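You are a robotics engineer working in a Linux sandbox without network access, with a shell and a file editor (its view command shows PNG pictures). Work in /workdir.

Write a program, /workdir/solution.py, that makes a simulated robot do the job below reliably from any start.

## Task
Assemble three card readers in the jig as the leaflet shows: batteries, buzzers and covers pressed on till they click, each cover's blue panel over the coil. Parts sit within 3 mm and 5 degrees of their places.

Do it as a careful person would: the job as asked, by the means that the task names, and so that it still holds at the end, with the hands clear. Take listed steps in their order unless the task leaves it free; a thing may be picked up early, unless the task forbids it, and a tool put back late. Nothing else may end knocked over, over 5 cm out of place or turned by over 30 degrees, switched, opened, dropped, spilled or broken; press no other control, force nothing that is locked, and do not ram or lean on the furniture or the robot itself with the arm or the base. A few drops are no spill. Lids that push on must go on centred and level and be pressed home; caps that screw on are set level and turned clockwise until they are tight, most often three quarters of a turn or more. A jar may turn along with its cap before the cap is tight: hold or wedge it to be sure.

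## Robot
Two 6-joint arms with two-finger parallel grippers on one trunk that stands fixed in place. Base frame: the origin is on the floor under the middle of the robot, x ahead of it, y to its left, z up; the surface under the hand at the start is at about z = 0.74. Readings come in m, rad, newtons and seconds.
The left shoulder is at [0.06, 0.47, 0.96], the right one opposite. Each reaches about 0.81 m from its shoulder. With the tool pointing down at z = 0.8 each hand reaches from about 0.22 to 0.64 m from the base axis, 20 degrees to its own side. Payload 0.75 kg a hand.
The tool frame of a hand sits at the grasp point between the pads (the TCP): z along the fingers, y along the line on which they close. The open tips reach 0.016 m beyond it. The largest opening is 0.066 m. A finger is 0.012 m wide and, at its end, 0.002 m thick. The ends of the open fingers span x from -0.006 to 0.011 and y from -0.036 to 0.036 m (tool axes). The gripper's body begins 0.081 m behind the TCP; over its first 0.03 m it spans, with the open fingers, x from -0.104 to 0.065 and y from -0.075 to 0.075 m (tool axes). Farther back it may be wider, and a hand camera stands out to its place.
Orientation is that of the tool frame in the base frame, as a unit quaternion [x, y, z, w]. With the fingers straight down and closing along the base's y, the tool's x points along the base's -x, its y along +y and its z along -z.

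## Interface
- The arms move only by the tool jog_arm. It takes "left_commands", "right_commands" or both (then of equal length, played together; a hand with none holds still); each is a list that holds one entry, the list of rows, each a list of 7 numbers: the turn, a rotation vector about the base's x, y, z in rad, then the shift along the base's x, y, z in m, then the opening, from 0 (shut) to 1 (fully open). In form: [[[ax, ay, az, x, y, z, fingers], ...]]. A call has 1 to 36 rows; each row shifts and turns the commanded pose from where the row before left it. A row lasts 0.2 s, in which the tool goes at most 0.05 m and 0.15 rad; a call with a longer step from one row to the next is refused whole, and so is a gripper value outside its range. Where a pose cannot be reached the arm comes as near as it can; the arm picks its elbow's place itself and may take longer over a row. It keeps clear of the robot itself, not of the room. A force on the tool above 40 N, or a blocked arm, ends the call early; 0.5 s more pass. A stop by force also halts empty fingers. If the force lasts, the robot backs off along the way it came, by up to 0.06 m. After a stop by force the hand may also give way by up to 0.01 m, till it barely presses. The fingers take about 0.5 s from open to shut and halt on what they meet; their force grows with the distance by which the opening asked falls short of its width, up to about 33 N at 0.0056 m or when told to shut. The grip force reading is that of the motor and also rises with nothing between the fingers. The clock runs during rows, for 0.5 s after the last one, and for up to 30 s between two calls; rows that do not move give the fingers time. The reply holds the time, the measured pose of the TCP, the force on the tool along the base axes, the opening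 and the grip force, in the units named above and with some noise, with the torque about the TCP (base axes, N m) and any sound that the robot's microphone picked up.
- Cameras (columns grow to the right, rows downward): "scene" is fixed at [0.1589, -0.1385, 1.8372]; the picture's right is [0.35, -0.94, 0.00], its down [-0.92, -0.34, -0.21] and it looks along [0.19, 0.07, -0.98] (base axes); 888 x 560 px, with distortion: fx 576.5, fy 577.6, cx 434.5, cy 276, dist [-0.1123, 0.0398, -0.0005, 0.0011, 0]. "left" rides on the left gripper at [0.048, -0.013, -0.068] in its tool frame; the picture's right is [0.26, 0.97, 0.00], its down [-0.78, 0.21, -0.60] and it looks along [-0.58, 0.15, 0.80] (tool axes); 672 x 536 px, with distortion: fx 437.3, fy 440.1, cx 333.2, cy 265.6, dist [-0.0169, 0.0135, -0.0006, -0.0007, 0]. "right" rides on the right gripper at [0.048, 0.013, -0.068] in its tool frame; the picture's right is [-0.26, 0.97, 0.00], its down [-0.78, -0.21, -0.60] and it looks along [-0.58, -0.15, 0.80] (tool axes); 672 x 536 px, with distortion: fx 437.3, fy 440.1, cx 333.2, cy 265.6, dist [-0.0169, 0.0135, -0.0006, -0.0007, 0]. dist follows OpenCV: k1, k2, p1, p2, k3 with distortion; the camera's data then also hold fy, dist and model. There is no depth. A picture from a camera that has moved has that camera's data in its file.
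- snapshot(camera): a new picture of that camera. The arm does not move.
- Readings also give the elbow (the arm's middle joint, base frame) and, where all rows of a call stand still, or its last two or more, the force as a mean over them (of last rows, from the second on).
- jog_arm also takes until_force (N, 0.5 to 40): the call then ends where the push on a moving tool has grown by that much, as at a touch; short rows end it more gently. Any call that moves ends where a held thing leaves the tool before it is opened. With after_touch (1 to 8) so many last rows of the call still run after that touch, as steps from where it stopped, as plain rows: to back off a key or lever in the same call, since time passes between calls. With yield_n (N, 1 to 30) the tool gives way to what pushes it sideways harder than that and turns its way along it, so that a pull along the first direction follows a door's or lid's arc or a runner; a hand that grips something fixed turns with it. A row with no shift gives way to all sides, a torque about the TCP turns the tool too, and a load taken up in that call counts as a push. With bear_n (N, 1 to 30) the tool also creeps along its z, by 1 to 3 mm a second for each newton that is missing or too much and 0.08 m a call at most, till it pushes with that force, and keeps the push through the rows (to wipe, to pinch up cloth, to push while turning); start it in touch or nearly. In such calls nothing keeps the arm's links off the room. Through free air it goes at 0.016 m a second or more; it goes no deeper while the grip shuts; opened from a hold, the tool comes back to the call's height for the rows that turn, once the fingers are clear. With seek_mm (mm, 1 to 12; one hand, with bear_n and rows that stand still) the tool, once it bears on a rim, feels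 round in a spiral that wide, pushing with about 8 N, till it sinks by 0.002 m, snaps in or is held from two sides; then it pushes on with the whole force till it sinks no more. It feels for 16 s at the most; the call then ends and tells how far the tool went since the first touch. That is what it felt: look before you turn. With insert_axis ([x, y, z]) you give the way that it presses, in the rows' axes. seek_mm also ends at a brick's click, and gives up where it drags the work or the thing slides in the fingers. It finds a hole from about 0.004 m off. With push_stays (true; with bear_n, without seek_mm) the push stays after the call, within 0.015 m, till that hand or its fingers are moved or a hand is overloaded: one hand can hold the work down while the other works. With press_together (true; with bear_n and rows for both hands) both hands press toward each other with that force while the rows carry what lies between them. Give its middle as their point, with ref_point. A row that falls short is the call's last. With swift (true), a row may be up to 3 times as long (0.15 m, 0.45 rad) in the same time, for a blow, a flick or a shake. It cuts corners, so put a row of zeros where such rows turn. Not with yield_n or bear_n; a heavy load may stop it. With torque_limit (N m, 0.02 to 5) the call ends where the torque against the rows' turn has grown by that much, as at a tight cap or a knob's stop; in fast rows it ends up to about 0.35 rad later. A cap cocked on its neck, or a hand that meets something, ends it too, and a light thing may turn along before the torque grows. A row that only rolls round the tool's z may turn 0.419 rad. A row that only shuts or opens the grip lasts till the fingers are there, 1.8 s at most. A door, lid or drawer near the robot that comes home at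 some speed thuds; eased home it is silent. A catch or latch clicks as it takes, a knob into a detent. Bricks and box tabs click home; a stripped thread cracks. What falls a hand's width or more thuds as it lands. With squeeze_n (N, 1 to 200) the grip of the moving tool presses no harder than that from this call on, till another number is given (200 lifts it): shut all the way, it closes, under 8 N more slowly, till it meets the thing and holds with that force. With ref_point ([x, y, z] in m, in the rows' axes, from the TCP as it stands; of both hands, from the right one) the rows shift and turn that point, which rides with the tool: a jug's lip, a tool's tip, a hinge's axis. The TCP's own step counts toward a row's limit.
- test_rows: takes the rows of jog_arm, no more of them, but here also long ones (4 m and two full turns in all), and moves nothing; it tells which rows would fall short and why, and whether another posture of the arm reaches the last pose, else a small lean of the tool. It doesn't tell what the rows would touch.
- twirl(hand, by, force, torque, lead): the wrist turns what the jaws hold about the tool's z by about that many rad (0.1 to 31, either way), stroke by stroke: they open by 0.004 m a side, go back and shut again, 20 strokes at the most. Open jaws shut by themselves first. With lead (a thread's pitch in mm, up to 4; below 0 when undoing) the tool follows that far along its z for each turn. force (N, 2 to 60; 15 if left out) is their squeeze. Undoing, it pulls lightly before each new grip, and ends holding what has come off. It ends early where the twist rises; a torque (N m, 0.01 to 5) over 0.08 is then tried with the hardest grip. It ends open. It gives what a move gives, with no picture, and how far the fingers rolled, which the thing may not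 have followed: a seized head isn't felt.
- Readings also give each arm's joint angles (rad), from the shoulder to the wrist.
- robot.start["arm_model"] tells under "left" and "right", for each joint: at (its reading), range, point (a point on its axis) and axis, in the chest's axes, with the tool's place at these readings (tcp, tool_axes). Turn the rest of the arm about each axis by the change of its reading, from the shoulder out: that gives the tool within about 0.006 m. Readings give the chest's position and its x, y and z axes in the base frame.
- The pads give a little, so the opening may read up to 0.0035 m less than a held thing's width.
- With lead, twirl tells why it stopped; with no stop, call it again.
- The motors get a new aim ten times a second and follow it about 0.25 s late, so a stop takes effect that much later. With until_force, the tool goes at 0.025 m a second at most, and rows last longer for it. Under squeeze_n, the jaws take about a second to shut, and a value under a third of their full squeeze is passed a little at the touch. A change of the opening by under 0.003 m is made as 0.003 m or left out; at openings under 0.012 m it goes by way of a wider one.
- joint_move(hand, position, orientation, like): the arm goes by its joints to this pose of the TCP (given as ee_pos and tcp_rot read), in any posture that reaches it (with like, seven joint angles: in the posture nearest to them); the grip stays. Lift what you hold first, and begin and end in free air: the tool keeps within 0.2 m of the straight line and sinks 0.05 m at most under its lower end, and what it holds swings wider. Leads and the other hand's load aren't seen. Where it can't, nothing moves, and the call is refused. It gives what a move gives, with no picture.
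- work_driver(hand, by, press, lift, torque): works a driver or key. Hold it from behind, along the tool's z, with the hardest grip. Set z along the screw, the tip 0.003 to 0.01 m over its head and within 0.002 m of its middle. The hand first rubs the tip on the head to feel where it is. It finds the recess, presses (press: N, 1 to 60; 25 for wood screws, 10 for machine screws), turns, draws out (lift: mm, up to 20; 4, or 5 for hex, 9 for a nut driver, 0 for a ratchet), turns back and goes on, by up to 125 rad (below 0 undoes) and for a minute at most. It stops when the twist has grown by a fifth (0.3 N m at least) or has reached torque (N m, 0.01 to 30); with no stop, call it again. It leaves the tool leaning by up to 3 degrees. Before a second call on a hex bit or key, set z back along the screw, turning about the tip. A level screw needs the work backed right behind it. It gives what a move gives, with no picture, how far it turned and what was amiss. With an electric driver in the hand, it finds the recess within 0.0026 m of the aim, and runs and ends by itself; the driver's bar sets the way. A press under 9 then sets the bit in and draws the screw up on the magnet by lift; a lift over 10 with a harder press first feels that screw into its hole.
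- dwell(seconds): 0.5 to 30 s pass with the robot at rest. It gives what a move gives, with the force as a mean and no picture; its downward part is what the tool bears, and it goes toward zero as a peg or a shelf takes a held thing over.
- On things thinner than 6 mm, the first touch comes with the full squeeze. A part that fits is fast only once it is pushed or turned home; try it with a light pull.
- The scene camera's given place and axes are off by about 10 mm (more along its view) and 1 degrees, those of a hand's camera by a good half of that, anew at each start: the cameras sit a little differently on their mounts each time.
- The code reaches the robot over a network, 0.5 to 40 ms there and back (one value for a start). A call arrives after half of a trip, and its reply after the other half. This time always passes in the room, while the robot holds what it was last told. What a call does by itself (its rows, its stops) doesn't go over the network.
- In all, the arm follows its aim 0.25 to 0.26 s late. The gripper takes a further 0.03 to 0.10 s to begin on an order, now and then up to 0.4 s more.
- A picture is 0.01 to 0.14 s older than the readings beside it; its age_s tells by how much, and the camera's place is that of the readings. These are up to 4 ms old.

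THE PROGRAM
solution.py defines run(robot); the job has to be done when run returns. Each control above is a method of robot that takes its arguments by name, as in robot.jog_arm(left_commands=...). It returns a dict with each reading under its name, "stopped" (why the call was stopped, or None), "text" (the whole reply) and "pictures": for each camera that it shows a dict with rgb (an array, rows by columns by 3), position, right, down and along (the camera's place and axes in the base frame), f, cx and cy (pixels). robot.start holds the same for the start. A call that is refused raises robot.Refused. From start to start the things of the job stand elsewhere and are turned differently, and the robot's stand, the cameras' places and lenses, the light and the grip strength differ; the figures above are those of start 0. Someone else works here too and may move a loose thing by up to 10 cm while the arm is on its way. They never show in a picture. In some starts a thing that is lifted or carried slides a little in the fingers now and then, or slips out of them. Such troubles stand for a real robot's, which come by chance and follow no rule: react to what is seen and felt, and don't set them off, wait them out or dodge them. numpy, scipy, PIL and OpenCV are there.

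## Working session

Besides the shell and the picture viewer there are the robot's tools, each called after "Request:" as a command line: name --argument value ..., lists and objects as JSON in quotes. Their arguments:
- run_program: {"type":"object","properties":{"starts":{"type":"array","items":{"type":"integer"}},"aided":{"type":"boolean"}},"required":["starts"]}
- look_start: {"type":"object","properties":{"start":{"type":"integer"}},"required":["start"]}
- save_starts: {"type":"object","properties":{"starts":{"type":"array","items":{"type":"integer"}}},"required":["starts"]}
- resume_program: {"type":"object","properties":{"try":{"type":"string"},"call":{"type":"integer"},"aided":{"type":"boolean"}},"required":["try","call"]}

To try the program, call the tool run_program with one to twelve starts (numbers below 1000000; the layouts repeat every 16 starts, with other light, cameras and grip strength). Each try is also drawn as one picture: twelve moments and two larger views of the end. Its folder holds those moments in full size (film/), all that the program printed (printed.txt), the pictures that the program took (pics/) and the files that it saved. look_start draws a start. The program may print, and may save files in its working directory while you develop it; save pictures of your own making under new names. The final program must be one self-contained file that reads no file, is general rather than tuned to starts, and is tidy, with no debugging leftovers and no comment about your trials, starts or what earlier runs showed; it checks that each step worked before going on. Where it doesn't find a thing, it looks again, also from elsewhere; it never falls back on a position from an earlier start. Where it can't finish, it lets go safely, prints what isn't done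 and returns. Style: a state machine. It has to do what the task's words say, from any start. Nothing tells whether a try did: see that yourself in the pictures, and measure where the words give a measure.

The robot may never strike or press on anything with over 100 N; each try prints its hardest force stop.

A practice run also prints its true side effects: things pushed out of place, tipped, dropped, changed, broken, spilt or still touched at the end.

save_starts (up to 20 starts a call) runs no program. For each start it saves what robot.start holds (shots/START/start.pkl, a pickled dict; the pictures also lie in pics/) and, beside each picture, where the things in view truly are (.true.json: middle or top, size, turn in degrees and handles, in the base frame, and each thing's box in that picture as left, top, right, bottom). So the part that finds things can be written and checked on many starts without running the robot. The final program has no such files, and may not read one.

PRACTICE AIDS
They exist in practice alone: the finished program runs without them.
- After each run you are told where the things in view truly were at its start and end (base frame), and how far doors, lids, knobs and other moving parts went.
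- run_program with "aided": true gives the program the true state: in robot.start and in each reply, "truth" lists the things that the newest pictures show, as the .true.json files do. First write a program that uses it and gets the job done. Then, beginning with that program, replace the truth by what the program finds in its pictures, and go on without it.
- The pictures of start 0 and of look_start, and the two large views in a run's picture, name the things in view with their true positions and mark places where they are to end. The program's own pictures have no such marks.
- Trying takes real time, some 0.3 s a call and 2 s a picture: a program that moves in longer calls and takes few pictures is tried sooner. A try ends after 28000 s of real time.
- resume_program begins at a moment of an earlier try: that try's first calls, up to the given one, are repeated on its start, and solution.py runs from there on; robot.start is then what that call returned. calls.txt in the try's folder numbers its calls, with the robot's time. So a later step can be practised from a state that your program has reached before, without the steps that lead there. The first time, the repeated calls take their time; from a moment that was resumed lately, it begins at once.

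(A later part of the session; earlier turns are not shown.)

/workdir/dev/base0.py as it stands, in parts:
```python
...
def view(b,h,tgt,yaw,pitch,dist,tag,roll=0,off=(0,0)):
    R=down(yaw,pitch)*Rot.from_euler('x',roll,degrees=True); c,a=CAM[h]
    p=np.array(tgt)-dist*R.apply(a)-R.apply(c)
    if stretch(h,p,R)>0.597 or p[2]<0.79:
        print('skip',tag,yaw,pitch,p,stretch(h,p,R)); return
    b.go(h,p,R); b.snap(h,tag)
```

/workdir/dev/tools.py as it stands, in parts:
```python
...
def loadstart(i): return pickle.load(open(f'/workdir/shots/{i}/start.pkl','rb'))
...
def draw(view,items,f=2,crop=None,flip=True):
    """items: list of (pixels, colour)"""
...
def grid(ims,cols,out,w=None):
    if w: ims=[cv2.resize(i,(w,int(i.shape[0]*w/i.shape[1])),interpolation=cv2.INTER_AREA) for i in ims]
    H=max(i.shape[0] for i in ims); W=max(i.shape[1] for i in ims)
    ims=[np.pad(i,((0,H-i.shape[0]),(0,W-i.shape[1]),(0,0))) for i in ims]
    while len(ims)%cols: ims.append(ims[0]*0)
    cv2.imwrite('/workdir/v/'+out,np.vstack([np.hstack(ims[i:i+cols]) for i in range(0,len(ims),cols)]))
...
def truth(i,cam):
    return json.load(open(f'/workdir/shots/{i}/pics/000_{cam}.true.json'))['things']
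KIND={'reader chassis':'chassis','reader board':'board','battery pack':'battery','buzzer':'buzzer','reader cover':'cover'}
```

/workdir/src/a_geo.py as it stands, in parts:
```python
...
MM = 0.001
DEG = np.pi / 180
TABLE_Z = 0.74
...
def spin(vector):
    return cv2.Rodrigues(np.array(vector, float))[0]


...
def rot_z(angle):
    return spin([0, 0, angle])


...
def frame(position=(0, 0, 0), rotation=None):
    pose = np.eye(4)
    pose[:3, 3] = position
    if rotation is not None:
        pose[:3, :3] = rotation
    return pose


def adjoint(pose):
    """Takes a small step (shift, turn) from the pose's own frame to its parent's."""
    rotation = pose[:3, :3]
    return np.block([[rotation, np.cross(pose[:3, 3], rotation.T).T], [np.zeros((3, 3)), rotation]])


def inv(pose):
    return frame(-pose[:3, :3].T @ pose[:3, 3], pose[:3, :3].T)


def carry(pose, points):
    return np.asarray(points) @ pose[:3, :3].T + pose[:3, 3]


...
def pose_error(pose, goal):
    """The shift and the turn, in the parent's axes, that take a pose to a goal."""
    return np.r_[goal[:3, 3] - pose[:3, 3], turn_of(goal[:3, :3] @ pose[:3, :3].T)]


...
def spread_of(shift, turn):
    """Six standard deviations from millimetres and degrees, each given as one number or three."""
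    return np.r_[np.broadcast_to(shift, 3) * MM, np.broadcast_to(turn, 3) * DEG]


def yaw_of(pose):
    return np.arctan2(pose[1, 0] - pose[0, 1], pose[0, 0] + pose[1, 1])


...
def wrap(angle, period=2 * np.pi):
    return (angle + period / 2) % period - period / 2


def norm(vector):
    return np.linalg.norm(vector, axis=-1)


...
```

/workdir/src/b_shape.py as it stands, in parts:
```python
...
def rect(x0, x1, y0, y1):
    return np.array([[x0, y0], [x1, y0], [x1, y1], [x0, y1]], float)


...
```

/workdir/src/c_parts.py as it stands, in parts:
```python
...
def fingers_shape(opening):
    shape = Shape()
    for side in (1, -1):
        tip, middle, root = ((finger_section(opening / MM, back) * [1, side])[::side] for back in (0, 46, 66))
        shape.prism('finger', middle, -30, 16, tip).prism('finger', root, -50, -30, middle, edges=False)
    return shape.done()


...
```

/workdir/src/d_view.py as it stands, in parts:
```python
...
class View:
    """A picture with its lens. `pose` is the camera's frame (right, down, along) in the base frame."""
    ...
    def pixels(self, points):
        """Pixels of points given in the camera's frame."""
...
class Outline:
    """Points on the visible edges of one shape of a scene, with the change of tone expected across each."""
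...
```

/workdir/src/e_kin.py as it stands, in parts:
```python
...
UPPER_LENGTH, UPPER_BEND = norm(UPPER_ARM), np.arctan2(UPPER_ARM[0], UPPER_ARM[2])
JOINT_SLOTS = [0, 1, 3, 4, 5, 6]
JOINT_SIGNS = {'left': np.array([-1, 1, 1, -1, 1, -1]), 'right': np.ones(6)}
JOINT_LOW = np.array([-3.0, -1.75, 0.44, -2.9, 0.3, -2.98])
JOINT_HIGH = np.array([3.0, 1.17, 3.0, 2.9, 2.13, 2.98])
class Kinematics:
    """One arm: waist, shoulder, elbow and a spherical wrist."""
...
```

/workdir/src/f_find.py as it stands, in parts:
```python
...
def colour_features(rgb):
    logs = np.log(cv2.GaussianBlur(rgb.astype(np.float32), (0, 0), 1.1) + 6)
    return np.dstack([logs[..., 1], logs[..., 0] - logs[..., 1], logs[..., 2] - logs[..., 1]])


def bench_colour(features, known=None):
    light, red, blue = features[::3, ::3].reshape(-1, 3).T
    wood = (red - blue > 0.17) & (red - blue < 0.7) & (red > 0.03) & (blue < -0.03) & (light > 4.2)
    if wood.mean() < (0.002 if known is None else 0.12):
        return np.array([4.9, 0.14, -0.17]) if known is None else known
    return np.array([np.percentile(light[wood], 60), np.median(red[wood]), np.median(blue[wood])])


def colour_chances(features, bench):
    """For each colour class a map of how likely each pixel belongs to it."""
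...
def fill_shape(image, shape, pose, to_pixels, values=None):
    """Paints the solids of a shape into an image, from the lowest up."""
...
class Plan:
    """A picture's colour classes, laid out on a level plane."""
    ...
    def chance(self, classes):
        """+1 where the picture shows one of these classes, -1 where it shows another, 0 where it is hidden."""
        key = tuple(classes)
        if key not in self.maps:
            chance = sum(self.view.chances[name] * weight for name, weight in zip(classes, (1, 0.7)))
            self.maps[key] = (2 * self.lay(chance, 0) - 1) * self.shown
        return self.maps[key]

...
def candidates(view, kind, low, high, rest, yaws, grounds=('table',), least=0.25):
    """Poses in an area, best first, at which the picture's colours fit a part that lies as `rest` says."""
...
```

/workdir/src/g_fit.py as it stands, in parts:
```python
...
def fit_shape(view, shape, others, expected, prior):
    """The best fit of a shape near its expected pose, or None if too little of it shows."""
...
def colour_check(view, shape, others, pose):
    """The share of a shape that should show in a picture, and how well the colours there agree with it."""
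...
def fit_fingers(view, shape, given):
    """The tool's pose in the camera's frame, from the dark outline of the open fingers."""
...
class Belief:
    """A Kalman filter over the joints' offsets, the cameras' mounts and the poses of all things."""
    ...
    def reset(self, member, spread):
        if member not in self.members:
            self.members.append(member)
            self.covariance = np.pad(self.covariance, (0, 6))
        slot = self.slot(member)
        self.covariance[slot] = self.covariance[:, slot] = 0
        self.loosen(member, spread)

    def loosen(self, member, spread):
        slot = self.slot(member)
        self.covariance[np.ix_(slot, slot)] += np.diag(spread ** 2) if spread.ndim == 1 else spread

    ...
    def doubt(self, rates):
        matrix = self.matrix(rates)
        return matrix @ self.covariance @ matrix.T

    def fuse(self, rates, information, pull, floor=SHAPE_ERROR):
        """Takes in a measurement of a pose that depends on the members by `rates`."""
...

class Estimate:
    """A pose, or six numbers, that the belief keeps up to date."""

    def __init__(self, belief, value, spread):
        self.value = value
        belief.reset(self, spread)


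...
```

```bash
cd /workdir; python3 - <<'E'
s=open('src/g_fit.py').read()
i=s.index('class Estimate:')
s=s[:i]+'''class Body:
    """A frame whose pose in its parent's frame the belief keeps up to date."""

    def __init__(self, belief, pose, spread, parent=None):
        self.belief = belief
        self.put(pose, spread, parent)

    def put(self, pose, spread, parent=None):
        self.parent, self.value = parent, pose if parent is None else inv(parent.pose) @ pose
        self.belief.reset(self, spread)

    @property
    def pose(self):
        return self.value if self.parent is None else self.parent.pose @ self.value

    def links(self, pose):
        """How a frame that rides with this one steps, for a step of each member that carries it."""
        own = [(self, adjoint(inv(pose) @ self.pose))]
        return own if self.parent is None else own + self.parent.links(pose)


class Thing(Body):
    """The jig or a part. Its parent is the arm that holds it or the thing that it sits in, if any."""

    def __init__(self, belief, kind, pose, spread):
        super().__init__(belief, pose, spread)
        self.kind, self.shape, self.failures = kind, SHAPES[kind], 0

    @property
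    def middle(self):
        return carry(self.pose, self.shape.middle)

    @property
    def loose(self):
        return self.parent is None and self.kind != 'jig'
'''
open('src/g_fit.py','w').write(s)
E
cat > src/h_arm.py <<'E'


# -------------------------------------------------------------------- arms

WIDEST = 0.066
STIFFNESS = np.array([43.0, 265.0, 227.0, 10.0, 37.0, 10.0])
OFFSET_SPREAD = np.array([25, 10, 12, 60, 25, 25]) * 1e-3
OFFSET_DRIFT = np.array([0.4, 0.4, 0.6, 0.8, 0.8, 0.8]) * 1e-3
ERROR_WEIGHTS = np.array([1, 1, 1, 0.05, 0.05, 0.1])


class Trouble(Exception):
    """A step did not work out."""


class Arm:
    """One arm with its camera. Its value in the belief is what the true joint angles differ from the readings."""

    def __init__(self, robot, name, belief):
        self.robot, self.name, self.belief = robot, name, belief
        self.side = 1 if name == 'left' else -1
        start = robot.start
        self.kinematics = Kinematics(np.add(start['arm_model'][name]['point'][1], start['chest position']))
        self.value = np.zeros(6)
        belief.reset(self, OFFSET_SPREAD)
        self.read(start)
        self.camera = Body(belief, View(start['pictures'][name]).given, spread_of((5, 5, 10), 0.5), self)
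        self.aim, self.grip, self.held, self.clicks, self.still = self.joints.copy(), 1.0, None, 0, 2
        self.sag = np.array([0, 19, 4, 0, 2, 0]) * 1e-3
        self.play = np.array([2.5, 14, 7, 3, 3, 3]) * 1e-3
        self.bench_colour, self.calibrated, self.parked, self.in_step = None, False, False, False

    def read(self, reply):
        """Takes the joints from a reply, sharpened by its finer reading of the tool's pose."""
        self.width = reply[f'{self.name}_gripper_width']
        joints = np.array(reply[f'{self.name}_joint angles'])[JOINT_SLOTS] * JOINT_SIGNS[self.name]
        told = frame(reply[f'{self.name}_ee_pos'], Rotation.from_quat(reply[f'{self.name}_tcp_rot']).as_matrix())
        weights = np.repeat([6.0, 0.5], 3)
        rates = self.kinematics.jacobian(joints) * weights[:, None]
        error = pose_error(self.kinematics.tool(joints), told) * weights
        self.joints = joints + np.linalg.solve(rates.T @ rates + np.eye(6), rates.T @ error)

    def tool(self, joints):
        return self.kinematics.tool(joints + self.value)

    @property
    def pose(self):
        return self.tool(self.joints)

    def jacobian(self, point):
        return self.kinematics.jacobian(self.joints + self.value, point)

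    def links(self, pose):
        rates = self.jacobian(pose[:3, 3])
        return [(self, np.vstack([pose[:3, :3].T @ rates[:3], pose[:3, :3].T @ rates[3:]]))]

    def solve(self, poses):
        return self.kinematics.solve(poses) - self.value

    def reaches(self, poses, slack=0.0):
        joints = self.solve(poses)
        return ((joints > JOINT_LOW - slack) & (joints < JOINT_HIGH + slack)).all(-1)

    def aim_for(self, joints, change):
        """The aim that brings the joints to rest here, against weight and friction, when they come by this change."""
        lever = 0.62 * np.sin(joints[1] + UPPER_BEND) + 0.38 * np.sin(joints[1] + joints[2])
        load = np.array([1, max(0.35, 1.2 * lever), 1, 1, 1, 1])
        return joints + load * (self.play * np.clip(change / 0.0008, -1, 1) - self.sag)

    def jog(self, rows):
        """Plays rows of turn and shift. False if the robot ended the call early."""
        for first in range(0, len(rows), 36):
            commands = [[[*map(float, row), self.grip] for row in rows[first:first + 36]]]
            reply = self.robot.jog_arm(**{f'{self.name}_commands': commands})
            self.read(reply)
            self.clicks += 'click' in reply['text']
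            if reply['stopped'] or 'out of reach' in reply['text']:
                self.in_step = False
                return False
        return True

    def sync(self):
        """Makes the robot's commanded pose known again, in free air."""
        self.aim = self.aim_for(np.clip(self.joints, JOINT_LOW, JOINT_HIGH), np.zeros(6))
        pose = self.kinematics.tool(self.aim)
        self.read(self.robot.joint_move(hand=self.name, position=pose[:3, 3].tolist(),
                                        orientation=Rotation.from_matrix(pose[:3, :3]).as_quat().tolist()))
        self.in_step, self.still = True, 0

    def send(self, aims, rest=0, stride=0.04):
        """Moves the aim through these joint angles, then waits `rest` rows."""
        rows, before = [], self.joints
        for aim in aims:
            aim = np.clip(aim, JOINT_LOW - [0.04, 0.04, 0.16, 0.04, 0.15, 0.06], JOINT_HIGH + 0.06)
            whole = pose_error(self.kinematics.tool(self.aim), self.kinematics.tool(aim))
            count = int(max(norm(whole[:3]) / stride, norm(whole[3:]) / 0.13, np.abs(aim - self.aim).max() / 0.12)) + 1
            while True:
                poses = [self.kinematics.tool(joints) for joints in np.linspace(self.aim, aim, count + 1)]
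                steps = np.array([np.roll(pose_error(a, b), 3) for a, b in zip(poses, poses[1:])])
                if norm(steps[:, :3]).max() < 0.145 and norm(steps[:, 3:]).max() < 0.047:
                    break
                count += 1 + count // 8
            rows, self.aim = rows + list(steps), aim
        self.still = rest if rows else self.still + rest
        if not self.jog(rows + [np.zeros(6)] * rest):
            raise Trouble(f'the {self.name} arm was stopped on its way')
        self.belief.loosen(self, OFFSET_DRIFT * min(1.0, norm(self.joints - before)) ** 0.5)

    def follow(self, path, rest=1, stride=0.04):
        """Goes through a list of joint angles."""
        changes = np.diff([self.joints, *path], axis=0)
        self.send([self.aim_for(joints, change) for joints, change in zip(path, changes)], rest, stride)

    def line(self, goal, rest=1, stride=0.02):
        """Goes straight to a pose close by."""
        start = self.pose
        error = pose_error(start, goal)
        shares = np.linspace(0, 1, int(norm(error[:3]) / 0.012) + 2)[1:]
        poses = [frame(start[:3, 3] + k * error[:3], spin(k * error[3:]) @ start[:3, :3]) for k in shares]
        self.follow(list(self.solve(np.array(poses))), rest, stride)

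    def settle(self, goal, point=(0, 0, 0), tolerance=0.5 * MM, height=MM, tries=5):
        """Brings the tool, and above all a point that rides with it, to a pose close by. Returns the error left."""
        for attempt in range(tries + 1):
            here = self.pose @ frame(point)
            error = pose_error(here, goal @ frame(point))
            worst = max(norm(error[:2]) / tolerance, abs(error[2]) / height, abs(error[5]) * 0.06 / tolerance,
                        norm(error[3:5]) * 0.035 / tolerance)
            if worst < 1 or attempt == tries or (attempt > 1 and norm(error[:3]) > 5 * MM):
                return error
            rates = self.jacobian(here[:3, 3]) * ERROR_WEIGHTS[:, None]
            change = np.linalg.solve(rates.T @ rates + 0.012 ** 2 * np.eye(6), rates.T @ (error * ERROR_WEIGHTS))
            wanted = self.joints + change
            self.follow([wanted], rest=int(norm(error[:3]) > 3 * MM))
            missed = np.clip(self.joints - wanted, -0.006, 0.006)
            self.sag += 0.5 * missed * (np.abs(change) > 0.0008)

    def lean(self, joints, point, force):
        """The aim at which the arm, held at these joints, pushes with a force at a point."""
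        torque = self.kinematics.jacobian(joints + self.value, point)[:3].T @ force
        return self.aim_for(joints, torque * 0.002) + torque / STIFFNESS

    def relax(self):
        self.send([self.aim_for(self.joints, np.zeros(6))])

    def open(self, width):
        grip = float(np.clip(width / WIDEST, 0, 1))
        if grip != self.grip:
            self.grip = grip
            self.send([], rest=1)
        for _ in range(2):
            if grip > 0 and abs(self.width - grip * WIDEST) > 2.5 * MM:
                self.send([], rest=2)
E
cat > src/i_world.py <<'E'


# ------------------------------------------------------------------- world

AREA_LOW, AREA_HIGH = np.array([0.17, -0.76]), np.array([0.78, 0.76])
MAP_CELL = 5 * MM
FOAM_HEIGHT = 11 * MM
SYMMETRY = {'jig': 1, 'chassis': 1, 'board': 1, 'battery': 2, 'buzzer': 24, 'cover': 1}
SEARCH_YAWS = {'jig': np.arange(-110, -69, 4) * DEG, 'battery': np.arange(0, 180, 12) * DEG, 'buzzer': [0.0]}
LYING = spread_of((40, 40, 0.3), (0.2, 0.2, 30))
NUDGED = spread_of((5, 5, 0.1), (0.1, 0.1, 6))
SLIPPED = spread_of((1, 3, 3), (6, 2, 2))
STEADY = spread_of(0.5, 0.5)


class World:
    """What the robot knows: its arms, the things that it has seen, and where the bench is bare."""

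    def __init__(self, robot):
        self.robot, self.belief = robot, Belief()
        self.arms = [Arm(robot, name, self.belief) for name in ('left', 'right')]
        self.things, self.jig = [], None
        self.cells = np.dstack(np.meshgrid(*(np.arange(a, b, MAP_CELL) for a, b in zip(AREA_LOW, AREA_HIGH))))
        self.bare = np.zeros(self.cells.shape[:2], bool)

    def loose(self, kind):
        return [thing for thing in self.things if thing.kind == kind and thing.loose]

    def count(self, kind):
        return sum(thing.kind == kind for thing in self.things)

    def forget(self, thing):
        self.things.remove(thing)
        self.belief.forget(thing)

    def overlaps(self, kind, pose):
        """Whether a part at this pose would take up much of the room of a thing that is known."""
        shape = SHAPES[kind]
        for thing in self.things:
            between = inv(thing.pose) @ pose
            for a, b, way in ((shape, thing.shape, between), (thing.shape, shape, inv(between))):
                points = carry(way, a.middle + (a.high - a.low) * np.c_[rect(-0.3, 0.3, -0.3, 0.3), np.zeros(4)])
                inside = (points > b.low - [0, 0, 0.02]) & (points < b.high + [0, 0, 0.005])
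                if inside.all(1).any() and not isinstance(thing.parent, Arm):
                    return True
        return False

    def look(self, arm):
        if arm.still < 2:
            arm.send([], rest=2 - arm.still)
        return Sight(self, arm, self.robot.snapshot(camera=arm.name)['pictures'][arm.name])


class Sight:
    """One picture of a hand's camera, and what it adds to the belief."""

    def __init__(self, world, arm, picture):
        self.world, self.belief, self.arm, self.view = world, world.belief, arm, View(picture)
        features = colour_features(self.view.rgb)
        arm.bench_colour = bench_colour(features, arm.bench_colour)
        self.view.chances = colour_chances(features, arm.bench_colour)
        self.fingers = fingers_shape(arm.width + (1.5 * MM if arm.held else 0))
        if not arm.calibrated and arm.width > 0.06:
            fit = fit_fingers(self.view, self.fingers, inv(arm.camera.value))
            if fit.quality > 0.6:
                self.belief.fuse([(arm.camera, -adjoint(arm.camera.value))], fit.information, fit.pull,
                                 spread_of(0.25, 0.25))
                arm.calibrated = True
        self.view.pose = arm.camera.pose
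        self.seen = set()

    def in_camera(self, pose):
        return inv(self.arm.camera.pose) @ pose

    def shows(self, thing):
        x, y, z = carry(inv(self.arm.camera.pose), thing.middle)
        reach = 1.3 * thing.shape.radius
        return z + reach > 0.02 and abs(x) < 0.8 * z + reach and abs(y) < 0.63 * z + reach

    def scene(self, thing):
        """The fingers and the things that may hide this one or lie behind it."""
        eye = self.arm.camera.pose[:3, 3]

        def cone(other):
            distance = norm(other.middle - eye)
            return (other.middle - eye) / distance, np.arcsin(min(other.shape.radius / distance, 1))

        way, angle = cone(thing)
        scene = [(self.fingers, inv(self.arm.camera.value))]
        for other in self.world.things:
            other_way, other_angle = cone(other)
            if other is not thing and np.arccos(min(way @ other_way, 1)) < angle + other_angle:
                scene.append((other.shape, self.in_camera(other.pose)))
        return scene

    def rates(self, thing):
        pose = thing.pose
        return thing.links(pose) + [(member, -block) for member, block in self.arm.camera.links(pose)]

    def fit(self, thing, spread=STEADY):
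        """Fits a thing's shape where it is believed to be, allowing for this much more than the belief's doubt."""
        prior = self.belief.doubt(self.rates(thing)) + np.diag(spread ** 2 + STEADY ** 2)
        return fit_shape(self.view, thing.shape, self.scene(thing), self.in_camera(thing.pose), prior)

    def accept(self, thing, fit):
        self.belief.fuse(self.rates(thing), fit.information, fit.pull)
        self.view.pose = self.arm.camera.pose
        self.seen.add(thing)

    def colours(self, thing, pose=None):
        return colour_check(self.view, thing.shape, self.scene(thing),
                            self.in_camera(thing.pose) if pose is None else pose)

    def measure(self, thing, spread=None):
        """Sharpens the belief with a thing that shows where it should or, within `spread`, where it has got to."""
        fit = self.fit(thing)
        if spread is not None and fit and (fit.quality < 0.72 or fit.surprise > 9):
            wider = self.fit(thing, spread)
            if wider.merit > max(fit.merit + 0.03, 0.55):
                self.belief.loosen(thing, spread)
                fit = wider
        if fit is None or fit.merit < 0.5 or self.colours(thing, fit.pose)[1] < 0.3:
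            return False
        self.accept(thing, fit)
        return True

    def review(self, centre=None, radius=1.0):
        """Measures the things around a place, and forgets the loose ones that are plainly not there."""
        eye = self.arm.camera.pose[:3, 3]
        for thing in sorted(self.world.things, key=lambda t: (t.loose, -t.shape.radius / norm(t.middle - eye))):
            far = centre is not None and norm((thing.middle - centre)[:2]) > radius + thing.shape.radius
            if far or thing in self.seen or isinstance(thing.parent, Arm) or not self.shows(thing):
                continue
            if thing.loose:
                self.belief.loosen(thing, 0.04 * NUDGED)
            if self.colours(thing)[0] > 0.2 and not self.measure(thing, NUDGED if thing.loose else None):
                share, agreement = self.colours(thing)
                if thing.loose and share > 0.6 and (agreement < 0.3 or norm(thing.middle - eye) < 0.2):
                    self.world.forget(thing)
        return self

    def unhidden(self, things):
        """A mask of the picture without the fingers and these things."""
        mask = fill_shape(np.zeros(self.view.rgb.shape[:2], np.uint8), self.fingers, inv(self.arm.camera.value),
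                          self.view.pixels)
        for thing in things:
            if self.shows(thing):
                fill_shape(mask, thing.shape, self.in_camera(thing.pose), self.view.pixels)
        return 1 - cv2.dilate(mask, np.ones((7, 7), np.uint8)).astype(np.float32)

    def discover(self, centre=None, radius=0.42):
        """Finds things that are not known yet around a place, and notes where the bench is bare."""
        world = self.world
        centre = self.view.pose[:3, 3] if centre is None else centre
        low, high = np.maximum(centre[:2] - radius, AREA_LOW), np.minimum(centre[:2] + radius, AREA_HIGH)
        self.view.clear = self.unhidden([self.arm.held] if self.arm.held else [])
        for kind in ('jig', 'cover', 'chassis', 'board', 'battery', 'buzzer'):
            if kind == 'jig' and world.jig:
                continue
            rest = frame([0, 0, TABLE_Z + FOAM_HEIGHT * (kind == 'board')])
            yaws = SEARCH_YAWS.get(kind, np.arange(0, 360, 10) * DEG)
            grounds = ('black', 'table') if kind == 'board' else ('table',)
            for _, pose in candidates(self.view, kind, low, high, rest, yaws, grounds, 0.15 if kind == 'jig' else 0.22):
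                if not world.overlaps(kind, pose) and not (kind == 'jig' and world.jig):
                    self.examine(kind, pose)
        plan = Plan(self.view, AREA_LOW, AREA_HIGH, TABLE_Z, MAP_CELL)
        world.bare |= (plan.chance(['table']) > 0) & (norm(world.cells - self.view.pose[:2, 3]) < 0.4)
        return self

    def examine(self, kind, pose):
        """Keeps a guess at a thing if the picture's edges bear it out."""
        distance = norm(pose[:3, 3] - self.view.pose[:3, 3])
        lying = LYING + spread_of((0, 0, {'board': 7, 'jig': 1.5}.get(kind, 0)), 0)
        near = np.minimum(lying, spread_of((2 + 10 * distance,) * 2 + (7,), 6) * (1 + (kind == 'jig')))
        trials = []
        for turn in (0, np.pi) if kind in ('chassis', 'board') else (0,):
            thing = Thing(self.belief, kind, pose @ frame(rotation=rot_z(turn)), lying)
            own = np.diag(near ** 2) + self.belief.doubt(self.rates(thing)[1:]) * np.outer(*[[0, 0, 1, 1, 1, 0]] * 2)
            fit = fit_shape(self.view, thing.shape, self.scene(thing), self.in_camera(thing.pose), own + np.diag(STEADY ** 2))
            if fit and fit.merit > 0.6:
                share, agreement = self.colours(thing, fit.pose)
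                if share > 0.4 and agreement > 0.45:
                    trials.append((fit.merit, thing.value, fit))
            self.belief.forget(thing)
        if trials:
            _, pose, fit = max(trials, key=lambda trial: trial[0])
            thing = Thing(self.belief, kind, pose, lying)
            self.accept(thing, fit)
            self.world.things.append(thing)
            if kind == 'jig':
                self.world.jig = thing
E
cat > dev/w1.py <<'E'
exec(open('/workdir/dev/tools.py').read())
class FR:
    def __init__(s,i): s.start=loadstart(i)
ims=[]
for i in [int(a) for a in sys.argv[1:]]:
    r=FR(i); w=World(r); t0=time.time()
    T={}
    for c in ('scene','left','right'):
        for t in truth(i,c):
            if t['name'] in KIND: T[tuple(t['centre'])]=t
    S=[]
    for arm in w.arms:
        s=Sight(w,arm,r.start['pictures'][arm.name]).review().discover(); S.append(s)
    out=[]
    for th in w.things:
        tt=[t for t in T.values() if KIND[t['name']]==th.kind]
        if not tt: out.append('jig %s %.1f'%(th.pose[:3,3],yaw_of(th.pose)/DEG)); continue
        d=[norm(np.array(t['centre'][:2])-th.pose[:2,3]) for t in tt]; t=tt[np.argmin(d)]
        out.append('%s %.0f/%.0f'%(th.kind[:4],min(d)*1e3,wrap(yaw_of(th.pose)-t['yaw']*DEG,2*np.pi/SYMMETRY[th.kind])/DEG))
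    print(i,'%.1fs'%(time.time()-t0),[a.calibrated for a in w.arms],' | '.join(out))
    for s in S:
        ims.append(draw(s.view,[(s.view.pixels(carry(s.in_camera(th.pose),Outline(s.view,[(th.shape,s.in_camera(th.pose))]+s.scene(th),0).points)),(0,255,0) if th in s.seen else (0,0,255)) for th in w.things if s.shows(th)],1))
grid(ims[:6],3,'a.png',w=600)
E
python3 dev/w1.py 0 1 2 3 4 5 6 7 8 9 10 11 12 13 14 15
```

```text
0 3.3s [True, True] jig [ 0.511 -0.039  0.742] -89.1 | chas 2/1 | chas 0/1 | chas 4/1 | boar 3/1 | boar 2/1 | boar 1/1 | batt 3/1 | cove 6/1 | cove 8/0 | cove 9/1 | batt 8/0 | batt 4/1 | buzz 9/6 | buzz 5/6
1 2.8s [True, True] jig [0.51  0.064 0.741] -89.7 | chas 3/0 | chas 2/1 | boar 1/1 | boar 1/0 | boar 2/1 | batt 2/0 | cove 4/0 | cove 4/0 | batt 5/1
2 2.9s [True, True] chas 5/0 | chas 5/0 | chas 5/-0 | boar 6/0 | boar 5/0 | boar 5/0 | jig [0.527 0.043 0.739] -93.2 | cove 17/-2 | batt 23/-3 | buzz 13/-7 | buzz 16/2
3 3.6s [True, True] jig [0.512 0.006 0.741] -90.6 | chas 9/-1 | chas 8/-1 | boar 6/0 | boar 8/-1 | boar 8/-1 | batt 5/-1 | buzz 6/-7 | buzz 6/-5 | cove 4/-0 | cove 5/-1 | batt 2/-1 | buzz 1/-5
4 3.7s [True, True] chas 9/1 | chas 11/1 | chas 10/0 | boar 8/1 | boar 7/1 | boar 7/1 | batt 7/1 | jig [ 0.554 -0.035  0.74 ] -89.7 | cove 7/0 | batt 6/1 | buzz 6/3
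5 3.0s [True, True] chas 13/-2 | boar 7/-2 | boar 5/-2 | batt 8/-2 | jig [ 0.507 -0.097  0.741] -91.6 | cove 9/-1 | cove 11/-1 | buzz 11/1 | buzz 4/-6
6 3.3s [True, True] jig [ 0.459 -0.089  0.741] -89.8 | chas 1/-0 | chas 2/-0 | cove 2/0 | batt 4/-0 | buzz 3/-5 | buzz 3/-4
7 3.8s [True, True] chas 11/3 | chas 11/4 | chas 20/3 | boar 5/4 | boar 2/4 | boar 6/3 | jig [ 0.517 -0.153  0.742] -92.8 | cove 8/-3 | cove 16/-3 | batt 20/-4 | buzz 13/-6
8 3.3s [True, True] chas 5/-1 | chas 7/-1 | chas 3/-1 | jig [0.444 0.07  0.74 ] -88.4 | cove 8/2 | cove 12/1 | batt 11/2 | buzz 10/2
9 2.7s [True, True] chas 2/-0 | boar 2/-0 | boar 1/-0 | boar 2/-1 | jig [ 0.51  -0.038  0.741] -90.1 | cove 3/-0 | cove 2/-0 | batt 3/0 | batt 3/-1 | batt 3/0 | buzz 3/7 | buzz 3/2 | buzz 3/-4
10 2.8s [True, True] chas 3/0 | chas 2/1 | chas 5/0 | jig [0.458 0.013 0.741] -88.5 | cove 9/1 | batt 5/1 | buzz 6/-2
11 2.8s [True, True] chas 11/0 | chas 15/1 | boar 12/1 | boar 13/1 | batt 14/0 | batt 14/0 | jig [ 0.552 -0.147  0.741] -92.6 | cove 16/-2 | boar 2/-3 | batt 4/-3 | buzz 7/-4
12 2.6s [True, True] jig [ 0.466 -0.084  0.739] -88.8 | chas 2/1 | chas 5/1 | chas 5/1 | boar 2/1 | boar 5/1 | boar 3/1 | batt 7/1 | buzz 8/-5 | batt 10/2 | buzz 14/-1 | buzz 14/-1
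13 3.0s [True, True] jig [ 0.509 -0.045  0.741] -90.5 | chas 5/-1 | chas 6/0 | boar 6/-0 | boar 4/-0 | boar 6/-0 | batt 5/0 | buzz 5/7 | cove 4/-1 | cove 8/-1 | batt 6/-1 | buzz 6/-0
14 2.6s [True, True] jig [ 0.562 -0.091  0.741] -89.3 | chas 2/1 | chas 1/1 | boar 4/1 | boar 4/1 | boar 5/1 | batt 6/1 | batt 5/0 | buzz 6/-4 | cove 7/0 | cove 7/0 | cove 9/1 | batt 6/1
15 3.9s [True, True] chas 17/1 | jig [ 0.5   -0.03   0.742] -85.9 | cove 9/4 | cove 25/4 | cove 19/4 | batt 2/4 | buzz 5/0 | buzz 2/-2
```

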